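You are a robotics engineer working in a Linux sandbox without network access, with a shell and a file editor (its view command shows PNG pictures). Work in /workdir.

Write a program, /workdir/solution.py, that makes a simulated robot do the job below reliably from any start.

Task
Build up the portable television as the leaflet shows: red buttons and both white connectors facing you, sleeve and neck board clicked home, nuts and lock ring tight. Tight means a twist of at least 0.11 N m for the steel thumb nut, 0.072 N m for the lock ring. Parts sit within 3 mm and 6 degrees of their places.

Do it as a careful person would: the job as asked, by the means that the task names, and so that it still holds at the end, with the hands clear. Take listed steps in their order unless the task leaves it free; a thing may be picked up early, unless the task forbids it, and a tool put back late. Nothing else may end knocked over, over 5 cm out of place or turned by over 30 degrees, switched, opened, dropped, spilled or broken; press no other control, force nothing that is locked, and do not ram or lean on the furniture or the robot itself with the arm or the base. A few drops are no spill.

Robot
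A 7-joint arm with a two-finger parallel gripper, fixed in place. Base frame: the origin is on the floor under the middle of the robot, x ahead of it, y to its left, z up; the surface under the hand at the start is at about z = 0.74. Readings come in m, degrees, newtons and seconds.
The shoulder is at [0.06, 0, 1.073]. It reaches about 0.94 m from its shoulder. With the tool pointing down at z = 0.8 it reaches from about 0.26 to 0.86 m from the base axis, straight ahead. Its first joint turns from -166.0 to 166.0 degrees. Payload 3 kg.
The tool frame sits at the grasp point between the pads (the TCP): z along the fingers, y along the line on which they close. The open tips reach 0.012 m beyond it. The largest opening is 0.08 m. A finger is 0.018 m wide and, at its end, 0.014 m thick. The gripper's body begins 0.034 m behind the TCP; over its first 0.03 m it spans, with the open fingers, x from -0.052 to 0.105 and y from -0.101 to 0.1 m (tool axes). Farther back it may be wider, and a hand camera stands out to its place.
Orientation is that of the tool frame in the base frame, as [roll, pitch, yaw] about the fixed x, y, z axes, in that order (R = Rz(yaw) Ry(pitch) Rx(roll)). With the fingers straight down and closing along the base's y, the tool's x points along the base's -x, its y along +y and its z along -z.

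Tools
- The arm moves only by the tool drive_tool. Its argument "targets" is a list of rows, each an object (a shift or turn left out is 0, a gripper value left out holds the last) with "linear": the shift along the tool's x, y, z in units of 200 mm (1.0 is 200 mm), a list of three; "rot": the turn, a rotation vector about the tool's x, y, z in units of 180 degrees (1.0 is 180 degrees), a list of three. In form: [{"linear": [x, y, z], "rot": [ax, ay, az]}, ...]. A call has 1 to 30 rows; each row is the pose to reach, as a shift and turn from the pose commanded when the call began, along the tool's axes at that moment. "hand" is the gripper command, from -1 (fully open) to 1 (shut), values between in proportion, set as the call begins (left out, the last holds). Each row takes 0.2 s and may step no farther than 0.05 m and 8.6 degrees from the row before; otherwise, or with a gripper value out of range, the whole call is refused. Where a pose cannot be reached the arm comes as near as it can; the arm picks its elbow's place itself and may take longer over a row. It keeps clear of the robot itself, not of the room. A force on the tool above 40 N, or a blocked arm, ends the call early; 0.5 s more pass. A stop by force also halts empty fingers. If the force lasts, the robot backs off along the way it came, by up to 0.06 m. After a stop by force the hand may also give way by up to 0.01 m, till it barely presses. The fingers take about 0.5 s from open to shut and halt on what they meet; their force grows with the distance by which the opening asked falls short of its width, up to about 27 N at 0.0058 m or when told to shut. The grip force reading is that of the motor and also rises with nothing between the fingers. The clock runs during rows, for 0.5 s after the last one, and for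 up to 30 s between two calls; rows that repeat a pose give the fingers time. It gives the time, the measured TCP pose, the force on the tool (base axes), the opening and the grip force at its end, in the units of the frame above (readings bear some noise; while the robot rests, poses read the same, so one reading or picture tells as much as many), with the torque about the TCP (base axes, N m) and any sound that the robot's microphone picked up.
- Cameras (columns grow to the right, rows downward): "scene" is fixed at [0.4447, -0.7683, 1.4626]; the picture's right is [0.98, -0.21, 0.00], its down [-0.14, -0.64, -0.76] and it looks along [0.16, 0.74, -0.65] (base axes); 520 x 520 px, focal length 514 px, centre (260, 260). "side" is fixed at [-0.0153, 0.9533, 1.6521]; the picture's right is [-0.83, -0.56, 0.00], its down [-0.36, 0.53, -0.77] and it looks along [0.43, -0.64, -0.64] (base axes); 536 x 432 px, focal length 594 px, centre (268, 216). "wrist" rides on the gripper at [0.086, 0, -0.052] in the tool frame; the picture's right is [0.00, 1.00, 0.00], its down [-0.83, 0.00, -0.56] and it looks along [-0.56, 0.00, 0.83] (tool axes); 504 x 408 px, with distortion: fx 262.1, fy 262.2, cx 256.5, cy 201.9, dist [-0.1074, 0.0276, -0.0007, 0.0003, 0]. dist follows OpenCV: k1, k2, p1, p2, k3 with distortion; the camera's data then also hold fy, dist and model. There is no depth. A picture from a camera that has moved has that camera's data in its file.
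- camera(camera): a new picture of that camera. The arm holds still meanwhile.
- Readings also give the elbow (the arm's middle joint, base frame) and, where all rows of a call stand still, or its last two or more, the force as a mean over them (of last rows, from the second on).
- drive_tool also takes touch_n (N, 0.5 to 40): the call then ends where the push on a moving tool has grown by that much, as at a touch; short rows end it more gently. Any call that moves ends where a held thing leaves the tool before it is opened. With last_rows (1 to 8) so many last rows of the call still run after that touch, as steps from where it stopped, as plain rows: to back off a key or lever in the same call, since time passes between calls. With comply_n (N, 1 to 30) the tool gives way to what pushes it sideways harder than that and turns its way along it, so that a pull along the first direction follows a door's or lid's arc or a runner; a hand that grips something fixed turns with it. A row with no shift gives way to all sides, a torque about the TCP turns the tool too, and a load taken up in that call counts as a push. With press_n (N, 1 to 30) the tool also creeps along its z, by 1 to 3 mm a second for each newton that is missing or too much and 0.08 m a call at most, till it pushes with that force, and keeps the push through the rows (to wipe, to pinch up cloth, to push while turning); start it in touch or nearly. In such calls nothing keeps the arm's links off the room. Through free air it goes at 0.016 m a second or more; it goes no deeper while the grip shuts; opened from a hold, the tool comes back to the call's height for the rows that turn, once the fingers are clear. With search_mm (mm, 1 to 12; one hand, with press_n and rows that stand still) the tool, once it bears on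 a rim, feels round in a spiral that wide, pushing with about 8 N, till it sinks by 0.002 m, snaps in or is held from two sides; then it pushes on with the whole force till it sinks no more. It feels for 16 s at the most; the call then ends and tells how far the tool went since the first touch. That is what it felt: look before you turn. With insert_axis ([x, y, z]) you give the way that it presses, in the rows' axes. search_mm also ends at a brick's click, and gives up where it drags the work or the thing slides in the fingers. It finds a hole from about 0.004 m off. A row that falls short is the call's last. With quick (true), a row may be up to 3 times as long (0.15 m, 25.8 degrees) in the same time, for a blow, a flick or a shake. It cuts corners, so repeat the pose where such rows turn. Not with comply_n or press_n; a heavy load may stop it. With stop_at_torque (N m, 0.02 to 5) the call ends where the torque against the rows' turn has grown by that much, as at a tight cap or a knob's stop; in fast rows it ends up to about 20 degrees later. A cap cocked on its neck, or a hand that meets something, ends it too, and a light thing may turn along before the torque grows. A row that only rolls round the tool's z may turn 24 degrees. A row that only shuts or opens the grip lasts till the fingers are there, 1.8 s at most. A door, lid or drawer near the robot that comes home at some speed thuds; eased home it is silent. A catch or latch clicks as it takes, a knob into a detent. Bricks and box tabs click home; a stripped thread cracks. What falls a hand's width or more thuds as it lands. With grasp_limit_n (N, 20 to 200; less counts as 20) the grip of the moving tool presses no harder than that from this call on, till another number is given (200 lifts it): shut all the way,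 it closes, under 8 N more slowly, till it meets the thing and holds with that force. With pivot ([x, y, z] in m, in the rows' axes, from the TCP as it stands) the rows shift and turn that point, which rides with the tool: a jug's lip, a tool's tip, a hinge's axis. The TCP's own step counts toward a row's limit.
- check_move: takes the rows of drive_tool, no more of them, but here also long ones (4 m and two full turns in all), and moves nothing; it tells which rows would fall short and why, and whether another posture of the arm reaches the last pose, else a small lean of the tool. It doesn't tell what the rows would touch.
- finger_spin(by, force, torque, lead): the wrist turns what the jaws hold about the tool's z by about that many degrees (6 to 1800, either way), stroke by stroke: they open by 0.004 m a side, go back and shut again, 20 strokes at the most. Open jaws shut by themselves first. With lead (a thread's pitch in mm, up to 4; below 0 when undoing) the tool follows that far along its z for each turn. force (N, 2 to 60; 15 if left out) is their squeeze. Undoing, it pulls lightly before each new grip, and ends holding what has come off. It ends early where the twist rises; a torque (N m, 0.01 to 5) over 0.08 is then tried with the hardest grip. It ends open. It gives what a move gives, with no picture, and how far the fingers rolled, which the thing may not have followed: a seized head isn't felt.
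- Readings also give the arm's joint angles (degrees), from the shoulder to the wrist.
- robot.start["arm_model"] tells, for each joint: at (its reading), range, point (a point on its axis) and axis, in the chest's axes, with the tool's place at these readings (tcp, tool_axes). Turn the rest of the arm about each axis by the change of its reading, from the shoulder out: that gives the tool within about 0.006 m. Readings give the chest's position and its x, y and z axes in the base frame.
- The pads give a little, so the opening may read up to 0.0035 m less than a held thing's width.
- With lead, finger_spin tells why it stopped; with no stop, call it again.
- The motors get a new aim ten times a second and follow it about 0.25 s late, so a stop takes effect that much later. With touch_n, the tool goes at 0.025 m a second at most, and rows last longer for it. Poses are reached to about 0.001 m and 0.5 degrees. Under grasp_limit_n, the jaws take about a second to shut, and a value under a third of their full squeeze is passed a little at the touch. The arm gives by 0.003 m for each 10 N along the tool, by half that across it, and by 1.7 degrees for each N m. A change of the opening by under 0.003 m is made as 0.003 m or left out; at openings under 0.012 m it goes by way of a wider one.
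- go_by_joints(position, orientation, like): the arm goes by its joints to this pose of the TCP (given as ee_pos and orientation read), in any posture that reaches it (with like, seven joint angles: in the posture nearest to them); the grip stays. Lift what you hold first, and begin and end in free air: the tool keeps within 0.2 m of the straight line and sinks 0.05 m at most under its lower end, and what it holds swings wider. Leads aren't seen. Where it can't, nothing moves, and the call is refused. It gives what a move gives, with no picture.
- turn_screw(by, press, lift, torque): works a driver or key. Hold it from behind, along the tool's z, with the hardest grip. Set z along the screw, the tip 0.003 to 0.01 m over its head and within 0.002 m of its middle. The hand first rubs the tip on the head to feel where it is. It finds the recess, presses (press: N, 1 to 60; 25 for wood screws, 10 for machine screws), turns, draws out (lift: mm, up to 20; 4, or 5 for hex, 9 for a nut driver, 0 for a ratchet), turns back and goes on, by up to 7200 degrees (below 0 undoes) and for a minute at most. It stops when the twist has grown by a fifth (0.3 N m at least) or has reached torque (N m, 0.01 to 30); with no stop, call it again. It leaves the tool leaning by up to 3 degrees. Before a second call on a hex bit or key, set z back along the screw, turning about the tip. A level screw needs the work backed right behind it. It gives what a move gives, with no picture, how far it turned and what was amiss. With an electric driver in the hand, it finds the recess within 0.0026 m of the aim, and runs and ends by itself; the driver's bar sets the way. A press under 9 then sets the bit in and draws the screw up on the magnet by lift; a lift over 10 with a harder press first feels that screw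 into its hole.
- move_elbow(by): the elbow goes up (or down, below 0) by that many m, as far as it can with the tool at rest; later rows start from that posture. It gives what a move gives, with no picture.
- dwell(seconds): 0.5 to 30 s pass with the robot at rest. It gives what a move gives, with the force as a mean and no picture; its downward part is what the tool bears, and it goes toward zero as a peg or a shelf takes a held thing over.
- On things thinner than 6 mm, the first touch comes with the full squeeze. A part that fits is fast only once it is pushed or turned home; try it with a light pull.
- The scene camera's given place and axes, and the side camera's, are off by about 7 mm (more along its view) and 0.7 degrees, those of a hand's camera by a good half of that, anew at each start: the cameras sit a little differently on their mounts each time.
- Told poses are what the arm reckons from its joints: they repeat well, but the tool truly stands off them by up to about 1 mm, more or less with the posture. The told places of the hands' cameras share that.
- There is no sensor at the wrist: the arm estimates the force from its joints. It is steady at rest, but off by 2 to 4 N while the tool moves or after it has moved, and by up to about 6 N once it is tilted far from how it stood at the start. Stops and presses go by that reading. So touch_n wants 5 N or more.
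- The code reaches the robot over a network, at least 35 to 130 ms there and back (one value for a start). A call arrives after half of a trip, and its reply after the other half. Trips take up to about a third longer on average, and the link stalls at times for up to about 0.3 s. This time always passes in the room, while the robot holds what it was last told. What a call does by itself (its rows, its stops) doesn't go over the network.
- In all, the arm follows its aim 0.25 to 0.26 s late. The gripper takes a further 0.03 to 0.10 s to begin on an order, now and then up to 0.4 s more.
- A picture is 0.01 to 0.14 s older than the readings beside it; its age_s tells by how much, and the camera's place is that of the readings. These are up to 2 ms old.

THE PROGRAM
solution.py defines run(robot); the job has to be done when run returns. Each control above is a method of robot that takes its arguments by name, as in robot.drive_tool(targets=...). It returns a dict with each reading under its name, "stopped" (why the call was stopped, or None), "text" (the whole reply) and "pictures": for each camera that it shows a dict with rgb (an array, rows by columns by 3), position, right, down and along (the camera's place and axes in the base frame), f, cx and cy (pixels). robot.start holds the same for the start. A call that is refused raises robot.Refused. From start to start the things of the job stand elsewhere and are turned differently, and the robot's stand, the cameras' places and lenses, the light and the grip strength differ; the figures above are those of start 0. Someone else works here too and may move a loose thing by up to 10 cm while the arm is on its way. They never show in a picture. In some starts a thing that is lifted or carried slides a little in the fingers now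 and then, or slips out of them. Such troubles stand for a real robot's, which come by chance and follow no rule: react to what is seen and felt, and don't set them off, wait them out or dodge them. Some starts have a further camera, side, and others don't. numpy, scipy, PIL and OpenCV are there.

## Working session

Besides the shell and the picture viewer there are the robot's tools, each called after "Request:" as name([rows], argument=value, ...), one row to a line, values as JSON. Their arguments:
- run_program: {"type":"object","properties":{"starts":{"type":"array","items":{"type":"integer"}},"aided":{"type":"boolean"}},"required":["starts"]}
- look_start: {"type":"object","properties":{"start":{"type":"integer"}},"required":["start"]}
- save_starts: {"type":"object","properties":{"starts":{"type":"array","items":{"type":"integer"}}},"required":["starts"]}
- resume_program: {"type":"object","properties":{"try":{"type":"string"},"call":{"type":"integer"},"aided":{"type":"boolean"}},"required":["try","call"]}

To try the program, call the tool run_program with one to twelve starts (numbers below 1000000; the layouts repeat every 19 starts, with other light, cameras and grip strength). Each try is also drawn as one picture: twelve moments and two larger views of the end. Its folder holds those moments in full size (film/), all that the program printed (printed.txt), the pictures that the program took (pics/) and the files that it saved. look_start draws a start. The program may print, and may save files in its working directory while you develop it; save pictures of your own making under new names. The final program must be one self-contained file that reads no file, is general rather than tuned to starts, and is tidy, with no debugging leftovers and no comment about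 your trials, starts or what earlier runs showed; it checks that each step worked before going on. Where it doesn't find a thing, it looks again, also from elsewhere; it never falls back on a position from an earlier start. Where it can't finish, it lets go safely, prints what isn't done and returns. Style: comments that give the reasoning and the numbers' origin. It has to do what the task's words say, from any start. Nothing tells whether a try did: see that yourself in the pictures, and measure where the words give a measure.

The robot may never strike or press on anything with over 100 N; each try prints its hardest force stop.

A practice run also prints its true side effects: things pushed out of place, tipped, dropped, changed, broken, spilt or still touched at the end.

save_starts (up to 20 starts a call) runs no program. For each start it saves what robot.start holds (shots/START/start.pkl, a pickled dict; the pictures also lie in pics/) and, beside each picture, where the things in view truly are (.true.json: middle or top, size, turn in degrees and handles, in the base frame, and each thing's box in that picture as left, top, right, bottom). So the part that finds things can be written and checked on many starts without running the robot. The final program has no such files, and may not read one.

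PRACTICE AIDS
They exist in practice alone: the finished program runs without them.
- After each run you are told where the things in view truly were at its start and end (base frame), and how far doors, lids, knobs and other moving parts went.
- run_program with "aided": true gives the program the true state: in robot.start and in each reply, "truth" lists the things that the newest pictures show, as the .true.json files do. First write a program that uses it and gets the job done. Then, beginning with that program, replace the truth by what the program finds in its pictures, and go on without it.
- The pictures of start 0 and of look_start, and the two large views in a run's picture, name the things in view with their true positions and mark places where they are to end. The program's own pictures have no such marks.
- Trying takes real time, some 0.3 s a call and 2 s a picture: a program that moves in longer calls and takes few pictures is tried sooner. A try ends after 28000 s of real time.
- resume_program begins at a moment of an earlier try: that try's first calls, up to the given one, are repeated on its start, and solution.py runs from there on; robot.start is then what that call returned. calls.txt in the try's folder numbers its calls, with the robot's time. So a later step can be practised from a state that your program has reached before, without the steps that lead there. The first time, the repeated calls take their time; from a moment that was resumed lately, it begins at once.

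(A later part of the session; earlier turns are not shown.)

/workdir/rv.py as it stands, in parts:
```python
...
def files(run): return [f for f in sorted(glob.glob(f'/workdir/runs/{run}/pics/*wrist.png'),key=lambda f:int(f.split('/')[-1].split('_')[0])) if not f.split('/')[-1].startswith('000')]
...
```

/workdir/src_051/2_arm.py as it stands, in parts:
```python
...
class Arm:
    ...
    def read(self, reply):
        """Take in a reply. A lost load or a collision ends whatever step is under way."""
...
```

```bash
cd /workdir && cat src/2_arm.py; cat rv.py; cat src/dev.py
```

```text
# ---------------------------------------------------------------- the arm

# Link lengths and joint ranges as robot.start["arm_model"] gives them.
SHOULDER = np.array([0.06, 0.0, 1.073])
UPPER, FORE, CRANK, WRIST, TOOL = 0.316, 0.384, 0.0825, 0.088, 0.207
LIMITS = np.array([[-164, 164], [-99, 99], [-164, 164], [6, 174], [-164, 164], [-33, 179], [-209, 119]])


def turned(v, axis, degrees):
    a = np.radians(degrees)[..., None]
    return v * np.cos(a) + np.cross(axis, v) * np.sin(a)


def angle(a, b, axis):
    return np.degrees(np.arctan2(dot(np.cross(a, b), axis), dot(a, b)))[..., 0]


def forward(q):
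    """Tool poses, joint axes and points on these axes, for rows of joint angles."""
    axes = [np.broadcast_to([0.0, 1, 0], (len(q), 3)), np.broadcast_to(UP, (len(q), 3))]
    for k in range(7):
        axes.append(turned(axes[-2], axes[-1], q[:, k]))
    _, _, _, a3, a4, a5, a6, z, y = axes
    elbow = SHOULDER + UPPER * a3 + CRANK * np.cross(a4, a3)
    wrist = elbow + FORE * a5 - CRANK * np.cross(a4, a5)
    flange = wrist + WRIST * np.cross(z, a6)
    T = np.tile(np.eye(4), (len(q), 1, 1))
    T[:, :3] = np.stack([np.cross(y, z), y, z, flange + TOOL * z], -1)
    return T, np.stack(axes[1:8], 1), np.stack([SHOULDER + 0 * z] * 3 + [elbow, wrist, wrist, flange], 1)


def postures(T, step=3.0):
    """Joint angles that reach the tool pose T: closed form for each sampled angle of the last joint."""
    y, z = T[:3, 1], T[:3, 2]
    flange = T[:3, 3] - TOOL * z - SHOULDER
    q7 = wrap(angle(np.cross(flange, z), y, z) + np.arange(-180, 180, step) + 45) - 45
    a6 = turned(y, z, -q7)
    u = np.cross(z, a6)
    d = flange - WRIST * u
    upper, fore = np.hypot(UPPER, CRANK), np.hypot(FORE, CRANK)
    found = []
    with np.errstate(invalid="ignore"):
        q4 = (np.arctan2(CRANK, UPPER) + np.arctan2(CRANK, FORE)
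              + np.arccos((dot(d, d) - upper ** 2 - fore ** 2) / (2 * upper * fore)))
        along = FORE + UPPER * np.cos(q4) + CRANK * np.sin(q4)
        across = CRANK * (np.cos(q4) - 1) - UPPER * np.sin(q4)
        for bend, side in itertools.product((-1, 1), (1, -1)):
            q6 = np.arctan2(dot(d, u), dot(d, z)) + bend * np.arccos(along / np.hypot(dot(d, u), dot(d, z)))
            a5 = np.cos(q6) * z + np.sin(q6) * u
            x5 = (d - along * a5) / across
            a4, a3 = np.cross(a5, x5), np.cos(q4) * a5 - np.sin(q4) * x5
            q1 = np.arctan2(side * a3[:, 1], side * a3[:, 0])
            a2 = np.c_[-np.sin(q1), np.cos(q1), 0 * q1]
            found.append(np.c_[np.degrees(np.c_[q1, side * np.arccos(a3[:, 2])]), angle(a2, a4, a3),
                               np.degrees(q4), angle(a4, a6, a5), np.degrees(q6), q7])
        q = np.concatenate(found)
        return q[in_range(q)]


def in_range(q):
    return ((q > LIMITS[:, 0] + 2) & (q < LIMITS[:, 1] - 2)).all(-1)


def strain(q):
    """What a posture is worth avoiding, in degrees of travel: a swivelled elbow, a twisted forearm,
    a joint near its end, and a straight wrist, from which small moves swing the arm far."""
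    spare = np.minimum(q - LIMITS[:, 0], LIMITS[:, 1] - q).min(1)
    return np.abs(q[:, 2]) + 0.3 * np.abs(q[:, 4]) + 4 * np.maximum(0, 12 - spare) + 2 * np.maximum(0, 20 - q[:, 5])


def between(A, B, step, turn):
    """Poses on the straight way from A to B, at most `step` (m) and `turn` (degrees) apart."""
    x = untwist(inv(A) @ B)
    n = int(max(norm(x[:3]) * MM / step, norm(x[3:]) / turn) - 1e-6) + 1
    return [A @ twist(x * k / n) for k in range(1, n + 1)]


def follow(q, T):
    """Where drive_tool takes the joints for a small step to T: the least change that gets there.
    Also tells which postures did get there."""
    for _ in range(4):
        now, axes, points = forward(q)
        error = np.c_[T[:3, 3] - now[:, :3, 3], np.cross(now[:, :3, :3], T[None, :3, :3], axis=1).sum(2) / 2]
        J = np.concatenate([np.cross(axes, now[:, None, :3, 3] - points), axes], 2)
        step = J @ np.linalg.solve(J.swapaxes(1, 2) @ J + 1e-6 * np.eye(6), error[..., None])
        q = q + np.degrees(step[..., 0])
    return q, in_range(q) & (norm(error) < 2 * MM)


def hand_balls(opening):
    """Balls (x, y, z, radius in the tool frame) that fill the hand, from the task's figures and its
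    outline in the pictures: its body with the box on its back, camera and flange, and its fingers."""
    balls = [(x, y, -44, 10) for x in (-10, 10) for y in np.linspace(-91, 91, 14)]
    balls += [(0, y, z, r) for z, r in ((-62, 25), (-88, 31)) for y in np.linspace(r - 102, 102 - r, 7)]
    balls += [(-42, y, z, 11) for y in (-20, 0, 20) for z in (-58, -72, -86)]
    balls += [(95, 0, -68, 23), (68, 0, -82, 12), (48, 0, -88, 12), (0, -68, -132, 28), (0, 0, -135, 48)]
    finger = [(x, y, 8, 4) for x in (-5, 5) for y in (4, 10)] + [(x, 7, z, 7) for x in (-2, 2) for z in (3, -4)]
    finger += [(0, 12, -16, 9), (0, 17, -27, 10)]
    fingers = [(x, side * (opening / MM / 2 + y), z, r) for side in PAIR for x, y, z, r in finger]
    return np.array(balls) * MM, np.array(fingers) * MM


def link_balls(axes, points):
    """Balls that fill wrist, forearm and elbow. The forearm joins the wrist from one side,
    where it stands out by 0.13 m."""
    a5, a6, z = axes[:, 4], axes[:, 5], axes[:, 6]
    elbow, wrist, flange = points[:, 3], points[:, 4], points[:, 6]
    balls = [(flange + z * 0.02, 50), (flange - z * 0.03, 52), ((flange + wrist) / 2, 55), (elbow, 90)]
    balls += [(wrist + (side * a6 - back * a5) * MM, r) for back, side, r in
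              ((0, 0, 58), (0, 40, 58), (0, 80, 58), (60, 80, 48), (120, 70, 45), (180, 40, 55), (240, 0, 64), (310, 0, 66))]
    return np.stack([b[0] for b in balls], 1), np.array([b[1] for b in balls]) * MM


class Arm:
    """Moves the hand among the known things and keeps track of what it holds."""

    def __init__(self, robot):
        self.robot = robot
        self.things = []
        self.edge = -1.0        # x of the table's near edge; until it is seen, the table is everywhere
        self.load = None        # the thing in the fingers
        self.grasp = None       # its pose in the tool frame
        self.read(robot.start)
        self.aim = self.pose    # drive_tool's rows count from the commanded pose, not the measured one

    def read(self, reply):
        """Take in a reply. A lost load or a collision ends whatever step is under way."""
        self.pose = np.eye(4)
        self.pose[:3, :3] = Rotation.from_euler("xyz", reply["orientation"], degrees=True).as_matrix()
        self.pose[:3, 3] = reply["ee_pos"]
        self.q = np.array([reply["joint angles"]], float)
        self.opening, self.force, self.torque = reply["opening"], np.array(reply["wrist_force"]), np.array(reply["torque"])
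        self.text, self.stopped = reply.get("text") or "", reply.get("stopped")
        if self.load:
            self.load.pose = self.pose @ self.grasp
            if "left the tool" in self.text or self.opening < self.load.width - 4 * MM:       # the pads give 3.5 mm
                self.load, self.aim = None, self.pose
                raise Trouble("it slipped from the fingers")
        if "passed its limit" in self.text or "blocked" in (self.stopped or ""):
            self.aim = self.pose
            raise Trouble("the arm met something")

    # ---- room

    def room(self, centres, radii, skip=()):
        """Least gap between balls (rows x balls x 3) and the things, for each row; 0.05 m is plenty."""
        gap = np.full(centres.shape[:-1], 0.05)
        for thing in self.things:
            if thing.pose is not None and thing is not self.load and thing not in skip:
                gap = np.minimum(gap, thing.distance(centres, radii + 0.05) - radii)
        return gap.min(-1)

    def over_table(self, centres, radii):
        return (np.hypot(np.maximum(self.edge - centres[..., 0], 0), np.maximum(centres[..., 2] - TABLE, 0)) - radii).min(-1)

    def hand_room(self, T, opening, touch=()):
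        """Room of the hand at the poses T; its fingers may touch the things in `touch`."""
        body, fingers = ((apply(T, balls[:, :3]), balls[:, 3]) for balls in hand_balls(opening))
        return np.min([self.room(*body), self.over_table(*body), self.room(*fingers, touch)], axis=0)

    def arm_room(self, q):
        centres, radii = link_balls(*forward(q)[1:])
        return np.minimum(self.room(centres, radii), self.over_table(centres, radii))

    def whole_room(self, q):
        T = forward(q)[0]
        gap = np.minimum(self.arm_room(q), self.hand_room(T, self.opening))
        if self.load:
            points = apply(T @ self.grasp, self.load.skin)
            gap = np.min([gap, self.room(points, np.zeros(points.shape[1])), points[..., 2].min(-1) - TABLE], axis=0)
        return gap

    def posture(self, T, *then):
        """The posture at T from which straight moves through `then` keep the links clearest of
        everything, and of equally good ones the plainest and nearest. None if there is none that
        keeps 8 mm off, which is about how well the balls match the links."""
        first = q = postures(T)
        if not len(q):
            return None
        gap, cost, gone = self.arm_room(q), strain(q), np.abs(first - self.q).max(1)
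        for A, B in zip((T,) + then, then):
            for step in between(A, B, 0.04, 12):
                (q, reached), last = follow(q, step), q
                gap = np.where(reached, np.minimum(gap, self.arm_room(q)), -1)
                cost, gone = np.maximum(cost, strain(q)), gone + np.abs(q - last)[:, :4].sum(1)
        cost += 0.3 * gone + ((0.05 - gap) / MM) ** 2 / 10
        best = np.argmin(np.where(gap > 0.008, cost, np.inf))
        return first[best:best + 1] if gap[best] > 0.008 else None

    # ---- moves

    def line(self, *poses, step=0.045, turn=8.0, wait=0, opening=None, **options):
        """Straight moves through the poses, after `wait` rows at rest. True if nothing ended them early.
        The steps keep just under drive_tool's limits of 0.05 m and 8.6 degrees a row."""
        start = self.aim
        path = [start] * wait + [P for A, B in zip((start,) + poses, poses) for P in between(A, B, step, turn)]
        if opening is not None:
            options["hand"] = float(np.clip(1 - opening / 0.04, -1, 1))
        for first in range(0, len(path), 30):
            part = path[first:first + 30]
            rows = [untwist(inv(self.aim) @ P) for P in part]
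            self.read(self.robot.drive_tool(
                targets=[{"linear": (x[:3] / 200).tolist(), "rot": (x[3:] / 180).tolist()} for x in rows], **options))
            if "on the row's line" in self.text:        # a touch: the robot's aim is now as far along as the tool got
                way = part[-1][:3, 3] - self.aim[:3, 3]
                self.aim = moved(self.aim, way * ((self.pose - self.aim)[:3, 3] @ way) / max(way @ way, 1e-12))
            elif self.stopped or "out of reach" in self.text or "press_n" in options:
                self.aim = self.pose
            else:
                self.aim = part[-1]
                continue
            return False
        return True

    def roll(self, T, **options):
        """To T, which differs mainly by a turn about the tool's z. Rows that only roll may be three times as fast."""
        steps = untwist(inv(self.aim) @ T)
        if norm(steps[[0, 1, 3, 4]]) > 0.01:
            self.line(T @ pose(yaw=-yaw_of(inv(self.aim) @ T)))
        return self.line(T, turn=23, **options)

    def fingers(self, opening, **options):
        self.line(wait=1, opening=opening, **options)

    def swing(self, q, T=None):
        """By the joints to the posture q. go_by_joints refuses wide or sagging ways, so these are halved."""
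        places = forward(np.linspace(self.q[0], q[0], 9))[0][:, :3, 3]
        T = forward(q)[0][0] if T is None else T
        if (places[:, 2].min() > places[[0, -1], 2].min() - 0.03
                and norm(places - np.linspace(places[0], places[-1], 9)).max() < 0.15):
            try:
                self.read(self.robot.go_by_joints(
                    position=T[:3, 3].tolist(), like=q[0].tolist(),
                    orientation=Rotation.from_matrix(T[:3, :3]).as_euler("xyz", degrees=True).tolist()))
                self.aim = self.pose if self.stopped else T
                return not self.stopped
            except self.robot.Refused:
                if np.abs(q - self.q).max() < 15:
                    return self.line(T)
        return self.swing((self.q + q) / 2) and self.swing(q, T)

    def climb(self, T, q):
        """Poses and postures straight above T, in steps of 0.03 m."""
        stairs = [(T, q)]
        while stairs[-1][0][2, 3] < 1.2:
            T = raised(T, 0.03)
            q, reached = follow(q, T)
            if not reached[0] or self.arm_room(q)[0] < 0.004:
                break
            stairs.append((T, q))
        return stairs

    def free(self, *postures):
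        """Whether the joints can go through these postures. The gap asked for grows from each end
        of the way, since the ends may lie in tight places."""
        path = np.concatenate([np.linspace(a[0], b[0], 25) for a, b in zip(postures, postures[1:])])
        places = forward(path)[0][:, :3, 3]
        gone = np.minimum(norm(places - places[0]), norm(places - places[-1]))
        return (self.whole_room(path) > np.minimum(0.004 + 0.3 * gone, 0.025)).all()

    def travel(self, T, *then):
        """Go to T: up as far as needed, across by the joints, and down. If that is blocked,
        by way of a plain posture high above the table."""
        q = self.posture(T, *then)
        if q is None:
            raise Trouble("a place is out of reach")
        ups, downs = self.climb(self.aim, self.q), self.climb(T, q)
        halfway = (self.q + q)[0] / 2
        plain = np.array([[np.degrees(np.arctan2(*(self.aim + T)[1::-1, 3])), -20, 0, 110, 0, 90, halfway[6]]])
        pairs = sorted(itertools.product(range(len(ups)), range(len(downs))),
                       key=lambda n: sum(n) + 2 * np.count_nonzero(n) + 0.1 * abs(n[0] - n[1]))
        for via, (i, k) in itertools.product(([], [plain]), pairs):
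            (A, qa), (B, qb) = ups[i], downs[k]
            if self.free(qa, *via, qb):
                if (not i or self.line(A)) and all(map(self.swing, via)) and self.swing(qb, B) and (not k or self.line(T)):
                    return
                raise Trouble("a move was stopped")
        raise Trouble("there is no free way")
"""look at a run's pictures offline"""
exec(open('/workdir/lib3.py').read()); exec(open('/workdir/src/5_job.py').read())
import pickle,glob,re
class R:
    Refused=KeyError
    start={'orientation':[180,0,180],'ee_pos':[0.4,0,1.1],'joint angles':[0]*7,'opening':0.08,'wrist_force':[0,0,0],'torque':[0,0,0]}
def state(run,call=0):
    fs=sorted(glob.glob(f'/workdir/runs/{run}/state_*.pkl'),key=lambda f:int(re.findall(r'\d+',f)[-1])); f=[fs[0]]+[f for f in fs if int(re.findall(r'\d+',f)[-1])<=call]
    S=pickle.load(open(f[-1],'rb')); j=Job(R())
    for t,(P,fit) in zip(j.things,S['things']): t.pose=P
    j.eye.mount,j.eye.told_mount,j.eye.shift=S['eye']; j.arm.edge=S['edge']; return j
def pic(run,k,j,w=0.05):
    fs=[f for f in sorted(glob.glob(f'/workdir/runs/{run}/pics/*wrist.png'),key=lambda f:int(f.split('/')[-1].split('_')[0])) if not f.split('/')[-1].startswith('000')]; f=fs[k-1]
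    c=json.load(open(f[:-4]+'.json')); c['rgb']=cv2.imread(f)[...,::-1].copy(); v=View(c,np.eye(4),w); j.eye.place(v); return v
def files(run): return [f for f in sorted(glob.glob(f'/workdir/runs/{run}/pics/*wrist.png'),key=lambda f:int(f.split('/')[-1].split('_')[0])) if not f.split('/')[-1].startswith('000')]
def replay(run):
    """survey of a clean run, from its pictures alone"""
    cache=f'/workdir/runs/{run}/state_0.pkl'
    if not os.path.exists(cache):
        j=Job(R()); M=pickle.load(open('/workdir/runs/045_start1905/'+sorted(os.path.basename(f) for f in glob.glob('/workdir/runs/045_start1905/state_4?.pkl'))[0],'rb'))['eye'][1]
        V=[]
        for f in files(run)[:14]:
            c=json.load(open(f[:-4]+'.json')); c['rgb']=cv2.imread(f)[...,::-1].copy(); v=View(c,np.eye(4),0.08); v.hand.pose=v.told@inv(M); V.append(v)
        j.look_round=lambda t: V[:10]; j.look_round_neck=lambda: V[10:]; j.survey()
        pickle.dump(dict(things=[(t.pose,None) for t in j.things],eye=(j.eye.mount,j.eye.told_mount,j.eye.shift),edge=j.arm.edge,aim=None),open(cache,'wb'))
    return state(run)
import os
# ---------------------------------------------------------------- development only
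import pickle, time, traceback, os
np.set_printoptions(precision=1, suppress=True, linewidth=200)
NAMES={'oval speaker':'speaker','deflection yoke':'yoke','magnet sleeve':'sleeve','yoke clamp':'clamp','steel thumb nut':'thumb nut','purity ring':'brown ring','four-pole ring':'blue ring','six-pole ring':'white ring'}
LOG=open('log.txt','w')
class Spy:
    def __init__(s,robot): s.r=robot; s.start=robot.start; s.Refused=robot.Refused; s.n=0; s.t=0; s.pics=0; s.truth=[]
    def __getattr__(s,name):
        def call(**k):
            r=getattr(s.r,name)(**k); s.n+=1; s.t=r.get('time',s.t)
            if name=='drive_tool' and len(k['targets'])==1 and -0.02<k['targets'][0]['linear'][2]<-0.005: RISE[0]=r['ee_pos'][2]-s.z
            if 'ee_pos' in r: s.z=r['ee_pos'][2]
            if name=='camera': s.pics+=1; s.truth=r.get('truth') or []
            odd=[l[:150].replace('the force on the tool changed by as much as was asked','touch').split('; the commanded')[0].split('(the read')[0] for l in r['text'].split('\n') if l.startswith(('heard','stopped')) or 'left the tool' in l or 'short' in l]
            if odd and name!='camera': say('     *',name,odd,np.array(r['ee_pos'])*1000,np.array(r['wrist_force']))
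            if CONFIG.get('peek') and name=='drive_tool' and 'changed by as much' in r['text'] and JOB[0].arm.load:
                s.truth=s.r.camera(camera='wrist').get('truth') or []; a=JOB[0].arm; a.read(r)
                say('       peek foot',untwist(inv(JOB[0].set.pose)@a.load.pose)[:3],true_of(JOB[0],a.load,axes=a.pose))
            return r
        return call
JOB=[None]
SPY=None; RISE=[0]
def say(*a): print('[%d p%d %.0fs]'%(SPY.n,SPY.pics,SPY.t),*a,file=LOG,flush=True)
def true_of(job,part,frame=None,axes=None):
    L=[t for t in SPY.truth if NAMES.get(t['name'],t['name'])==part.name]
    if not L or part.pose is None: return ''
    t=min(L,key=lambda t:norm(np.array([*t['centre'][:2],t['foot_top_z'][0]])-part.pose[:3,3]))
    P=pose((*t['centre'][:2],t['foot_top_z'][0]),t['yaw'])@pose((-0.004*('clamp' in t['name']),0.0037*('button' in t['name']),0),90)
    d=untwist(inv(frame if frame is not None else part.pose)@P)
    if axes is not None: d[:3]=axes[:3,:3].T@part.pose[:3,:3]@d[:3]
    return 'true %s yaw %.0f tilt %s'%(d[:3],wrap(d[5],part.period) if part.period else 0,[v for k,v in t.items() if 'tilt' in k or 'lean' in k][0])
def run(robot):
    global SPY
    SPY=Spy(robot); job=JOB[0]=Job(SPY); views=[]
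    look0=job.look
    def look():
        views[:]=[look0()]; return views[0]
    job.look=look
    fit0,find0=job.eye.fit,job.eye.find; deep=[0]
    def find(thing,V,*a,**k):
        deep[0]+=1; last=thing.pose
        try: s=find0(thing,V,*a,**k)
        finally: deep[0]-=1
        say('  find',thing.name,len(V),'%.2f'%s,None if thing.pose is None else untwist(thing.pose if last is None else inv(last)@thing.pose)[[0,1,2,5]],true_of(job,thing) if len(V)<3 else ''); return s
    def fit(thing,V,*a,**k):
        last=thing.pose; s=fit0(thing,V,*a,**k)
        if not deep[0]:
            about=k.get('about'); about=last if about is None else about
            say('  fit',thing.name,len(V),'%.2f'%s,untwist(inv(about)@thing.pose@inv(last)@about),true_of(job,thing,last) if isinstance(thing,Part) else '')
        return s
    track0=job.eye.track
    def track(thing,V,lee,shifts,about=None):
        deep[0]+=1; last=thing.pose
        try: s=track0(thing,V,lee,shifts,about)
        finally: deep[0]-=1
        about=last if about is None else about
        say('  track',thing.name,'%.2f'%s,untwist(inv(about)@thing.pose@inv(last)@about),true_of(job,thing,axes=None if about is last else about)); return s
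    job.eye.find,job.eye.fit,job.eye.track=find,fit,track
    aim0=job.eye.aim
    def aim(thing,v):
        last=thing.pose; aim0(thing,v); say('  aim',thing.name,'%.0f'%yaw_of(inv(last)@thing.pose))
    job.eye.aim=aim
    def wrap_method(name):
        f=getattr(job,name)
        def g(*a,**k):
            if name in ('mount','mount_loop','put_down','let_go','survey','square_up'): say(' >',name.replace('_loop',''),*[x.name for x in a if isinstance(x,Thing)])
            try:
                p0=job.arm.pose; r=f(*a,**k)
                if name=='press_rod': say('  < rod',a[0],'%.1f'%(r/MM))
                if name=='start_thread': say('  < thread',r,job.arm.force,'rise %.1f'%(RISE[0]/MM))
                return r
            except Trouble as e:
                say(' !!',name,e); raise
            finally:
                if name in('grip','lower','click'): say('  <',name,'w %.1f'%(job.arm.opening/MM),'F',job.arm.force,'yaw %.0f tilt %.0f'%(hand_yaw(job.arm.pose),tilt_of(job.arm.pose@tool_pose((0,0,0),0))),'' if not job.arm.load else 'foot %s'%untwist(inv(job.set.pose)@job.arm.load.pose)[:3])
                if name in('mount','mount_loop','survey'): save()
        setattr(job,name,g)
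    def save():
        S=dict(things=[(t.pose,getattr(t,'placed',None)) for t in job.things],eye=(job.eye.mount,job.eye.told_mount,job.eye.shift),edge=job.arm.edge,aim=job.arm.aim)
        pickle.dump(S,open('state_%d.pkl'%SPY.n,'wb'))
    for name in 'survey mount mount_loop grip put_down lower click let_go press_rod start_thread square_up'.split():
        if hasattr(job,name): wrap_method(name)
    if CONFIG.get('state'):
        survey0=job.survey
        def restore(turn=0):
            job.survey=survey0
            S=pickle.load(open(CONFIG['state'],'rb'))
            for t,(P,f) in zip(job.things,S['things']): t.pose,t.fitted,t.placed=P,bool(np.any(f)),(f if isinstance(f,np.ndarray) else np.eye(4) if f else None)
            job.eye.mount,job.eye.told_mount,job.eye.shift=S['eye']; job.arm.edge,job.arm.aim=S['edge'],S['aim']
        job.survey=restore
    for name in ('mount','mount_loop'):
        setattr(job,name,lambda part,f=getattr(job,name): f(part) if job.parts.index(part) in CONFIG.get('only',range(99)) else None)
    if CONFIG.get('skew'):
        rel0=job.release; K=itertools.cycle(CONFIG['skew'])
        def release(*a):
            p=job.arm.load
            if p and p.placed is not None and p.period and p.entry>0.2 and not p.snaps: job.arm.roll(job.arm.aim@pose(yaw=next(K)))
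            rel0(*a)
        job.release=release
        f0=job.arm.fingers
        def fingers(w,**k):
            f0(w,**k)
            if k.get('grasp_limit_n')==20: say('   pinch w %.1f'%(job.arm.opening/MM),job.arm.force,job.arm.q)
        job.arm.fingers=fingers
    if CONFIG.get('exp'): exec(open(CONFIG['exp']).read(),globals())
    try: (globals().get('main') or (lambda j: j.build()))(job)
    except Exception: traceback.print_exc(file=LOG); LOG.flush(); print(traceback.format_exc()[-120:])
    final(job); print('end %.0f s, %d pictures'%(SPY.t,SPY.pics))
def final(job):
    if not SPY.truth or CONFIG.get('exp'): return
    L={}
    for v in range(2):
        job.arm.travel(job.set.pose@tool_pose((0,-0.04,0.36),(-90,90)[v])); job.look()
        for t in SPY.truth: L[t['name'],tuple(t['centre'])]=t
    SPY.truth=list(L.values())
    for p in job.parts:
        if p.placed is not None:
            p.pose=job.set.pose@p.seat; say('END',p.name,true_of(job,p))
```

```bash
cd /workdir && cat src/1_geom.py
```

```text
import contextlib
import functools
import itertools

import cv2
import numpy as np
from scipy.spatial.transform import Rotation

MM = 0.001
TABLE = 0.74        # the task's height of the bench
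UP = np.array([0.0, 0.0, 1.0])
PAIR = (-1, 1)


class Trouble(Exception):
    """A step did not work."""


# ---------------------------------------------------------------- poses

def pose(at=(0, 0, 0), yaw=0.0, tilt=0.0):
    """4 x 4 pose whose z leans by `tilt` towards the heading `yaw` (degrees)."""
    T = np.eye(4)
    T[:3, :3] = Rotation.from_euler("ZY", [yaw, tilt], degrees=True).as_matrix()
    T[:3, 3] = at
    return T


def tool_pose(at, yaw, tilt=0.0):
    """Fingers down; the hand leans towards `yaw`, its camera is on the opposite, upper side."""
    return pose(at, yaw, tilt) @ np.diag([-1.0, 1, -1, 1])


def moved(T, by):
    T = T.copy()
    T[:3, 3] += by
    return T


def raised(T, by):
    return moved(T, UP * by)


def inv(T):
    return np.linalg.inv(T)


def apply(T, points):
    """Points carried by a pose, or by each of a stack of poses."""
    return points @ np.swapaxes(T[..., :3, :3], -1, -2) + (T[..., None, :3, 3] if T.ndim > 2 else T[:3, 3])


def twist(x):
    """Pose from a shift (mm) and a rotation vector (degrees)."""
    T = np.eye(4)
    T[:3, :3] = cv2.Rodrigues(np.radians(x[3:6]))[0]
    T[:3, 3] = np.asarray(x[:3]) * MM
    return T


def untwist(T):
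    return np.r_[T[:3, 3] / MM, Rotation.from_matrix(T[:3, :3]).as_rotvec(degrees=True)]


def yaw_of(T):
    return np.degrees(np.arctan2(T[1, 0] - T[0, 1], T[0, 0] + T[1, 1]))


def tilt_of(T):
    return np.degrees(np.arccos(np.clip(T[2, 2], -1, 1)))


def wrap(angle, period=360):
    return (angle + period / 2) % period - period / 2


def heading(yaw):
    return np.array([np.cos(np.radians(yaw)), np.sin(np.radians(yaw)), 0.0])


def norm(v):
    return np.linalg.norm(v, axis=-1)


def dot(a, b):
    return (a * b).sum(-1, keepdims=True)


# ---------------------------------------------------------------- shapes

class Solid:
    """An upright body from z0 to z1, all in mm. Its outline is a circle (one radius) or a rounded
    rectangle (half length, half width, corner radius); `top` tapers it, `hole` pierces it.
    `lines` names what shows as a sharp line in pictures: t(op rim), b(ottom rim), s(ides), or of a
    rounded top rim only the f(ar part), which stands against the background."""

    def __init__(self, z0, z1, size, top=None, hole=None, at=(0, 0), yaw=0, lines="tbs"):
        three = np.ones(3) * MM
        self.z0, self.z1, self.lines = z0 * MM, z1 * MM, lines
        self.low = three * size
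        self.high = self.low if top is None else three * top
        self.hole = None if hole is None else three * hole
        self.frame = pose((at[0] * MM, at[1] * MM, 0), yaw)
        self.back = inv(self.frame)
        self.steep = np.cos(np.arctan2(np.abs(self.high - self.low)[:2].max(), self.z1 - self.z0))
        self.radius = max(norm(size[:2] - size[2]) + size[2] for size in (self.low, self.high))
        self.rims = {key: [self.outline(s, z) for s in (size, self.hole) if s is not None]
                     for key, size, z in (("b", self.low, self.z0), ("t", self.high, self.z1))}

    @staticmethod
    def flat_distance(p, size):
        corner = size[..., 2]
        u = np.abs(p[..., :2]) - size[..., :2] + corner[..., None]
        return norm(np.maximum(u, 0)) + np.minimum(u.max(-1), 0) - corner

    def outline(self, size, z):
        """Points round an outline at the height z, each with the outline's direction (n x 2 x 3)."""
        a, b, corner = size
        pieces = np.cumsum([0] + [np.pi / 2 * corner, 2 * (a - corner), np.pi / 2 * corner, 2 * (b - corner)] * 2)
        count = 2 * int(2 * np.sqrt(pieces[-1] / MM))
        s = (np.arange(count) + 0.5) / count * pieces[-1]
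        phi = np.interp(s, pieces, np.pi / 2 * np.array([0, 1, 1, 2, 2, 3, 3, 4, 4]))
        normals = np.c_[np.cos(phi), np.sin(phi), 0 * phi]
        x = np.interp(s, pieces, (a - corner) * np.array([1, 1, -1, -1, -1, -1, 1, 1, 1]))
        y = np.interp(s, pieces, (b - corner) * np.array([1, 1, 1, 1, -1, -1, -1, -1, 1]))
        points = apply(self.frame, np.c_[x, y, z + 0 * x] + corner * normals)
        return np.stack([points, np.cross(UP, normals) @ self.frame[:3, :3].T], 1)

    def edges(self, eye):
        """Its lines as seen from `eye`: the rims, and the sides where the view grazes them."""
        found = [rim for key in "tb" if key in self.lines for rim in self.rims[key]]
        if "f" in self.lines:
            rim = self.rims["t"][0]
            found.append(rim[np.cross(rim[:, 1], eye - rim[:, 0])[:, 2] > 0])
        if "s" in self.lines:
            phi = np.radians(np.arange(1, 360, 2))
            n = np.c_[np.cos(phi), np.sin(phi), 0 * phi]
            low, high = (np.sign(n) * (size - size[2]) + n * size[2] + UP * z
                         for size, z in ((self.low, self.z0), (self.high, self.z1)))
            facing = dot(np.cross(np.cross(UP, n), high - low), apply(self.back, eye) - low)[:, 0] > 0
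            count = int(1.5 * np.sqrt((self.z1 - self.z0) / MM))
            for k in np.flatnonzero(facing != np.roll(facing, 1)):
                a, b = apply(self.frame, np.array([low[k], high[k]]))
                points = np.linspace(a, b, count + 2)[1:-1]
                found.append(np.stack([points, 0 * points + (b - a) / norm(b - a)], 1))
        return found

    def hides(self, points, eye):
        """Which points it hides from `eye`. Lines on its own skin count as seen."""
        p = apply(self.back, points)
        ray = apply(self.back, eye) - p
        first, last = np.clip(np.sort((np.array([self.z0, self.z1]) - p[:, 2:]) / ray[:, 2:]), 0, 1).T
        nearest = np.clip(-dot(p[:, :2], ray[:, :2])[:, 0] / norm(ray[:, :2]) ** 2, first, last)
        hidden = ((last - first) * norm(ray) > 0.1 * MM) & (norm(p[:, :2] + nearest[:, None] * ray[:, :2]) < self.radius)
        if hidden.any():
            s = p[hidden, None] + np.c_[np.linspace(first, last, 5).T, nearest][hidden, :, None] * ray[hidden, None]
            size = self.low + (s[..., 2:] - self.z0) / (self.z1 - self.z0) * (self.high - self.low)
            inside = self.flat_distance(s, size).min(1) < -0.05 * MM
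            hidden[hidden] = inside if self.hole is None else inside & (self.flat_distance(s, self.hole).max(1) > 0.05 * MM)
        return hidden

    def distance(self, points):
        """Signed distance of points (in the frame of the thing) from the surface."""
        p = apply(self.back, points)
        share = np.clip((p[..., 2:] - self.z0) / (self.z1 - self.z0), 0, 1)
        side = self.flat_distance(p, self.low + share * (self.high - self.low)) * self.steep
        if self.hole is not None:
            side = np.maximum(side, -self.flat_distance(p, self.hole))
        end = np.maximum(self.z0 - p[..., 2], p[..., 2] - self.z1)
        return np.hypot(np.maximum(side, 0), np.maximum(end, 0)) + np.minimum(np.maximum(side, end), 0)


class Thing:
    """Solids at a pose (None until it is found). Its origin is the middle of its foot.
    `period`: the turn after which it looks the same, 0 if it is round.
    `tint`: a radius and height on its top (mm), and the shares of red and blue in the colour there."""

    def __init__(self, name, solids, at=None, period=360, tint=None):
        self.name, self.solids, self.pose, self.period, self.tint = name, solids, at, period, tint
        self.skin = np.concatenate([rims[0][::3, 0] for s in solids for rims in s.rims.values()])
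        self.reach = max(norm(s.frame[:2, 3]) + s.radius for s in solids)
        self.height = max(s.z1 for s in solids)

    def edges(self, eye):
        return np.concatenate([e for s in self.solids for e in s.edges(apply(inv(self.pose), eye))])

    def hides(self, points, eye):
        back = inv(self.pose)
        return np.any([s.hides(apply(back, points), apply(back, eye)) for s in self.solids], axis=0)

    def distance(self, points, far=np.inf):
        """Distance of base-frame points; those clearly beyond `far` are given that value."""
        p = apply(inv(self.pose), points)
        near = (norm(p[..., :2]) < self.reach + far) & (p[..., 2] < self.height + far)
        out = np.broadcast_to(far, near.shape).astype(float)
        if near.any():
            out[near] = np.min([s.distance(p[near]) for s in self.solids], axis=0)
        return out
```

```bash
cd /workdir && grep -n -E "track|!!|survey|> mount" runs/051_start200013/log.txt | cut -c1-170 | head -120
```

```text
1:[0 p0 0s]  > survey
22:[43 p14 54s]  > mount button board
23:[47 p15 90s]   track button board 0.29 [0.2 1.  0.  0.  0.  0.1] 
24:[47 p15 90s]   track button board 0.29 [0. 0. 0. 0. 0. 0.] 
25:[47 p15 90s]  !! mount it is not where it was
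27:[49 p15 93s]  > survey
46:[92 p29 145s]  > mount button board
47:[96 p30 182s]   track button board 0.30 [0.2 1.  0.  0.  0.  0. ] 
48:[96 p30 182s]   track button board 0.29 [0.  0.  0.  0.  0.  0.2] 
49:[96 p30 182s]  !! mount it is not where it was
51:[98 p30 184s]  > survey
70:[141 p44 236s]  > mount button board
71:[145 p45 272s]   track button board 0.30 [0.1 0.8 0.  0.  0.  0.2] 
72:[145 p45 272s]   track button board 0.29 [0.1 0.  0.  0.  0.  0.1] 
73:[145 p45 272s]  !! mount it is not where it was
75:[147 p45 274s]  > survey
94:[190 p59 328s]  > mount button board
95:[194 p60 364s]   track button board 0.31 [0.1 0.7 0.  0.  0.  0.1] 
96:[194 p60 364s]   track button board 0.30 [ 0.1 -0.   0.   0.   0.   0.3] 
99:[203 p61 377s]   track button board 0.45 [-0.1 -0.1  0.   0.   0.   0.2] 
103:[209 p62 384s]  > mount speaker
104:[214 p63 391s]   track speaker 0.55 [ 0.9  0.4  0.   0.   0.  -0.1] 
105:[214 p63 391s]   track speaker 0.55 [0. 0. 0. 0. 0. 0.] 
108:[219 p63 397s]  !! mount it slipped from the fingers
110:[221 p63 399s]  > survey
129:[264 p77 453s]  > mount speaker
130:[269 p78 489s]   track speaker 0.55 [ 0.9  0.6  0.   0.   0.  -0.2] 
131:[269 p78 489s]   track speaker 0.55 [0. 0. 0. 0. 0. 0.] 
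134:[278 p79 502s]   track speaker 0.55 [ 0.4  0.3 -0.5  0.  -0.   0.1] 
138:[284 p80 508s]  > mount thumb nut
139:[290 p81 518s]   track thumb nut 0.48 [0.8 0.3 0.  0.  0.  0. ] 
142:[300 p82 533s]   track thumb nut 0.37 [-0.1  0.1 -0.7 -0.  -0.  -0. ] 
149:[391 p83 667s]  > mount thumb nut
150:[396 p84 674s]   track thumb nut 0.47 [0.9 0.3 0.  0.  0.  0. ] 
154:[406 p84 688s]  !! put_down it slipped from the fingers
155:[406 p84 688s]  !! mount it slipped from the fingers
157:[408 p84 691s]  > survey
174:[451 p98 745s]  > mount thumb nut
175:[456 p99 782s]   track thumb nut 0.56 [0.9 0.4 0.  0.  0.  0. ] 
178:[465 p100 794s]   track thumb nut 0.43 [-0.2  0.1 -0.8 -0.  -0.  -0. ] 
185:[556 p101 923s]  > mount degaussing loop
186:[561 p102 932s]   track degaussing loop 0.48 [ 0.5 -1.2  0.   0.   0.   0.1] 
187:[561 p102 932s]   track degaussing loop 0.48 [ 0. -0.  0.  0.  0. -0.] 
190:[573 p103 946s]   track degaussing loop 0.54 [ 0.7  0.   0.   0.   0.  -0.3] 
191:[573 p103 946s]   track degaussing loop 0.54 [0. 0. 0. 0. 0. 0.] 
198:[626 p107 1032s]  > mount yoke
199:[630 p108 1039s]   track yoke 0.56 [-0.4 -0.9  0.   0.   0.   0.1] 
201:[630 p108 1039s]   track yoke 0.57 [-0.  -0.   0.   0.   0.   7.4] 
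205:[636 p108 1048s]  !! put_down it slipped from the fingers
206:[636 p108 1048s]  !! mount it slipped from the fingers
208:[638 p108 1050s]  > survey
223:[681 p122 1101s]  > mount yoke
224:[686 p123 1137s]   track yoke 0.64 [-0.5 -0.4  0.   0.   0.  -0.4] 
226:[686 p123 1137s]   track yoke 0.64 [-0.  -0.   0.   0.   0.   6.9] 
229:[692 p123 1146s]  !! mount it slipped from the fingers
231:[694 p123 1148s]  > survey
246:[737 p137 1199s]  > mount yoke
247:[742 p138 1236s]   track yoke 0.04 [ 0.3 -0.9  0.   0.   0.   0.8] 
249:[742 p138 1236s]   track yoke 0.04 [-0.1  0.1  0.   0.   0.   0.5] 
250:[742 p138 1236s]  !! mount it is not where it was
252:[744 p138 1238s]  > survey
267:[787 p152 1290s]  > mount yoke
268:[792 p153 1327s]   track yoke 0.58 [-0.3 -0.2  0.   0.   0.   0.1] 
270:[792 p153 1327s]   track yoke 0.58 [-0.  -0.   0.   0.   0.   6.7] 
273:[801 p154 1339s]   track yoke 0.51 [-0.3 -0.1 -0.6  0.   0.  -0. ] 
278:[815 p155 1369s]  > mount clamp
279:[820 p156 1376s]   track clamp 0.68 [ 2.2 -0.5  0.   0.   0.  -2.5] 
281:[820 p156 1376s]   track clamp 0.68 [0.  0.  0.  0.  0.  1.8] 
285:[835 p157 1396s]   track clamp 0.48 [-1.5 -0.5  0.   0.  -0.   0.2] 
287:[835 p157 1396s]   track clamp 0.51 [-0.  -0.   0.   0.  -0.  -2.5] 
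288:[839 p158 1400s]   track clamp 0.49 [-0.   0.1  0.  -0.   0.  -0.9] 
290:[839 p158 1400s]   track clamp 0.49 [-0.  -0.   0.   0.  -0.  -1.9] 
293:[848 p159 1411s]   track clamp 0.53 [ 0.3 -0.  -0.4 -0.  -0.   0. ] 
298:[861 p160 1430s]  > mount sleeve
299:[865 p161 1436s]   track sleeve 0.19 [0.2 0.8 0.  0.  0.  0. ] 
300:[865 p161 1436s]  !! mount it is not where it was
302:[867 p161 1438s]  > survey
315:[911 p175 1492s]  > mount sleeve
316:[915 p176 1525s]   track sleeve 0.13 [-0.4 -1.7  0.   0.   0.   0. ] 
317:[915 p176 1525s]  !! mount it is not where it was
319:[917 p176 1527s]  > survey
332:[961 p190 1582s]  > mount sleeve
333:[965 p191 1616s]   track sleeve 0.13 [-0.3 -2.   0.   0.   0.   0. ] 
334:[965 p191 1616s]  !! mount it is not where it was
336:[967 p191 1618s]  > survey
349:[1011 p205 1673s]  > mount sleeve
350:[1015 p206 1705s]   track sleeve 0.14 [-0.7 -1.8  0.   0.   0.   0. ] 
351:[1015 p206 1705s]  !! mount it is not where it was
353:[1017 p206 1707s]  > survey
366:[1061 p220 1761s]  > mount sleeve
367:[1065 p221 1791s]   track sleeve 0.17 [ 0.1 -1.4  0.   0.   0.   0. ] 
368:[1065 p221 1791s]  !! mount it is not where it was
```

```bash
cd /workdir && cat runs/051_start200026/log.txt | cut -c1-170 | (head -30; echo ...; tail -40); ls runs/051_start200026 | head -50
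```

```text
[0 p0 0s]  > survey
[30 p10 37s]   fit television 10 0.42 [ 0.4 -3.9  0.   0.   0.   0. ] 
[30 p10 37s]   fit peg board 10 0.65 [ 0.4 -0.2  0.   0.   0.  -0. ] 
[30 p10 37s]   fit leaflet 10 0.46 [-2.5 -0.6  0.   0.   0.  -0.4] 
[30 p10 37s]   fit tray 10 0.61 [-1.7 -1.7  0.   0.   0.  -0.1] 
[43 p14 54s]   fit television 14 0.46 [ 0.1  0.1  0.   0.   0.  -0. ] 
[43 p14 54s]   find degaussing loop 14 0.78 [514.8 308.4 740.   14.3] 
[43 p14 54s]   find speaker 14 0.48 [750.4 256.  740.  175.6] 
[43 p14 54s]   find neck board 14 0.41 [ 906.3  125.9  740.  -128.2] 
[43 p14 54s]   find yoke 14 0.49 [752.3 406.  740.  -43.2] 
[43 p14 54s]   find white ring 14 0.64 [ 554.5 -310.   760.    -0.2] 
[43 p14 54s]   find white ring 14 0.62 [ 634.4 -380.   760.     0.2] 
[43 p14 54s]   find blue ring 14 0.52 [ 554.4 -380.   760.    -0.1] 
[43 p14 54s]   find blue ring 14 0.51 [ 634.4 -240.   760.     0. ] 
[43 p14 54s]   find brown ring 14 0.43 [ 554.5 -239.9  760.    -0.1] 
[43 p14 54s]   find brown ring 14 0.40 [ 634.1 -309.7  760.     0.3] 
[43 p14 54s]   find lock ring 14 0.63 [ 433.1 -398.9  740.     0. ] 
[43 p14 54s]   find sleeve 14 0.55 [ 814.8 -441.3  740.     0. ] 
[43 p14 54s]   find clamp 14 0.48 [ 360.5 -246.   740.   -13.1] 
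[43 p14 54s]   find thumb nut 14 0.44 [442.   21.1 740.    0. ] 
[43 p14 54s]   find thumb nut 14 0.40 [ 754.4 -141.5  740.     0. ] 
[43 p14 54s]  > mount button board
[47 p15 90s]   track button board 0.47 [ 0.   0.7  0.   0.   0.  -1.1] 
[47 p15 90s]   track button board 0.46 [-0.  0.  0.  0.  0.  0.] 
[50 p15 95s]   < grip w 59.2 F [-1.2 -1.2  0.4] yaw -1 tilt 0 foot [  89.9 -289.8    8. ]
[56 p16 103s]   fit television 1 0.47 [0.4 0.2 0.  0.  0.  0. ] 
[56 p16 103s]   track button board 0.58 [-0.5  0.4 -0.   0.  -0.  -0.6] 
[58 p16 106s]   < lower w 59.2 F [-1.   0.6 -0.5] yaw -1 tilt 0 foot [-91.9   0.   14.4]
[62 p17 109s]   fit television 1 0.43 [ 0.2  0.1  0.   0.   0.  -0. ] 
[62 p17 109s]   fit button board 1 0.35 [ 0.  -0.   0.2 -0.1 -0.5 -0.1] 
...
[597 p63 863s]   < lower w 39.0 F [ 2.  -1.1  0.3] yaw 30 tilt 0 foot [  0.3   0.  200.1]
[628 p63 924s]      * finger_spin ['stopped: the twist at the wrist rose to the torque asked for'] [624.9  19.9 950.8] [-1.7 -0.6 -0.6]
[631 p64 926s]   fit television 1 0.53 [0.  0.2 0.  0.  0.  0.1] 
[631 p64 926s]   fit lock ring 1 0.62 [ 0.1  0.3 -0.2 -0.4  0.   0. ] 
[631 p64 926s]  > mount neck board
[631 p64 926s]  !! mount the hand cannot get at it
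[631 p64 926s]  > let_go
[633 p64 929s]  > survey
[663 p74 967s]   fit television 10 0.43 [ 0.4  2.2  0.   0.   0.  -0.1] 
[663 p74 967s]   fit television 10 0.42 [-0.1  0.1  0.   0.   0.  -0.1] 
[676 p78 983s]   fit television 14 0.46 [0.1 0.1 0.  0.  0.  0. ] 
[676 p78 983s]   find neck board 14 0.42 [ 906.4  125.9  740.  -128.2] 
[676 p78 983s]  > mount neck board
[676 p78 983s]  !! mount the hand cannot get at it
[676 p78 983s]  > let_go
[678 p78 995s]  > survey
[708 p88 1034s]   fit television 10 0.44 [ 0.3  2.3  0.   0.   0.  -0.1] 
[708 p88 1034s]   fit television 10 0.44 [-0.2  0.1  0.   0.   0.   0. ] 
[721 p92 1049s]   fit television 14 0.46 [ 0.2 -0.   0.   0.   0.   0. ] 
[721 p92 1049s]   find neck board 14 0.43 [ 906.4  126.   740.  -128.2] 
[721 p92 1049s]  > mount neck board
[721 p92 1049s]  !! mount the hand cannot get at it
[721 p92 1049s]  > let_go
[723 p92 1061s]  > survey
[753 p102 1100s]   fit television 10 0.43 [ 0.5  2.3  0.   0.   0.  -0.1] 
[753 p102 1100s]   fit television 10 0.42 [-0.1  0.   0.   0.   0.  -0. ] 
[766 p106 1115s]   fit television 14 0.46 [0. 0. 0. 0. 0. 0.] 
[766 p106 1115s]   find neck board 14 0.40 [ 906.4  126.   740.  -128. ] 
[766 p106 1115s]  > mount neck board
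[766 p106 1115s]  !! mount the hand cannot get at it
[766 p106 1115s]  > let_go
[768 p106 1126s]  > survey
[798 p116 1165s]   fit television 10 0.42 [ 0.4  2.3  0.   0.   0.  -0.1] 
[798 p116 1165s]   fit television 10 0.41 [-0.1 -0.   0.   0.   0.  -0. ] 
[811 p120 1180s]   fit television 14 0.45 [ 0.1 -0.   0.   0.   0.   0. ] 
[811 p120 1180s]   find neck board 14 0.45 [ 906.5  126.   740.  -128.1] 
[811 p120 1180s]  > mount neck board
[811 p120 1180s]  !! mount the hand cannot get at it
[811 p120 1180s]  > let_go
[813 p120 1191s]  > let_go
calls.txt
film
film.png
log.txt
pics
printed.txt
solution.py
state_184.pkl
state_289.pkl
state_359.pkl
state_390.pkl
state_417.pkl
state_43.pkl
state_453.pkl
state_472.pkl
state_492.pkl
state_512.pkl
state_532.pkl
state_552.pkl
state_578.pkl
state_62.pkl
state_631.pkl
state_676.pkl
state_721.pkl
state_766.pkl
state_811.pkl
state_82.pkl
```

```bash
cd /workdir && cat > tmp/a1.py <<'EOF'
exec(open('/workdir/rv.py').read())
run='051_start200013'
F=files(run)
ims=[cv2.imread(F[k-1]) for k in (15,161,176,138)]
cv2.imwrite('/workdir/tmp/o.png',np.vstack([np.hstack(ims[:2]),np.hstack(ims[2:])]))
EOF
python3 tmp/a1.py; cat lib3.py | head -40
```

```text
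for f in ('1_geom','2_arm','3_vision','4_parts'): exec(open(f'/workdir/src/{f}.py').read())
np.set_printoptions(precision=2,suppress=True,linewidth=200)
import json,sys,time
sys.path.insert(0,'/workdir')
from ds import *
from montage import montage
def views_of(L): return [View(v['pic'],v['T'],v['w']) for v in L]
def overlay(eye,things,view,around=None,half=None,scale=4,gain=1.0,match=False,size=None):
    im=(255*(np.clip(view.rgb,0,255)/255)**(1/gain)).astype(np.uint8)[...,::-1]
    if around is None: x0=y0=0; c=im
    else:
        p=apply(inv(eye.camera(view)),np.array(around)); u=view.pixels(p); h=int(half*262/p[2])+1
        x0,y0=int(u[0])-h,int(u[1])-h; c=cv2.getRectSubPix(im,(2*h+1,2*h+1),(x0+h,y0+h))
        if size: scale=size/(2*h+1)
    c=cv2.resize(c,None,fx=scale,fy=scale,interpolation=cv2.INTER_CUBIC)
    for t in things:
        P,px,n,off,tr=eye.match(t,view,2)
        for a,b,o,w in zip(px,n,off,tr):
            q=((a-[x0,y0]+0.5)*scale-0.5); col=(0,255,0) if w>0.3 and abs(o)<0.7 else (0,255,255) if w>0.3 else (0,0,255)
            cv2.circle(c,tuple((q*16).astype(int).tolist()),20,col,-1,cv2.LINE_AA,4)
    return c
```

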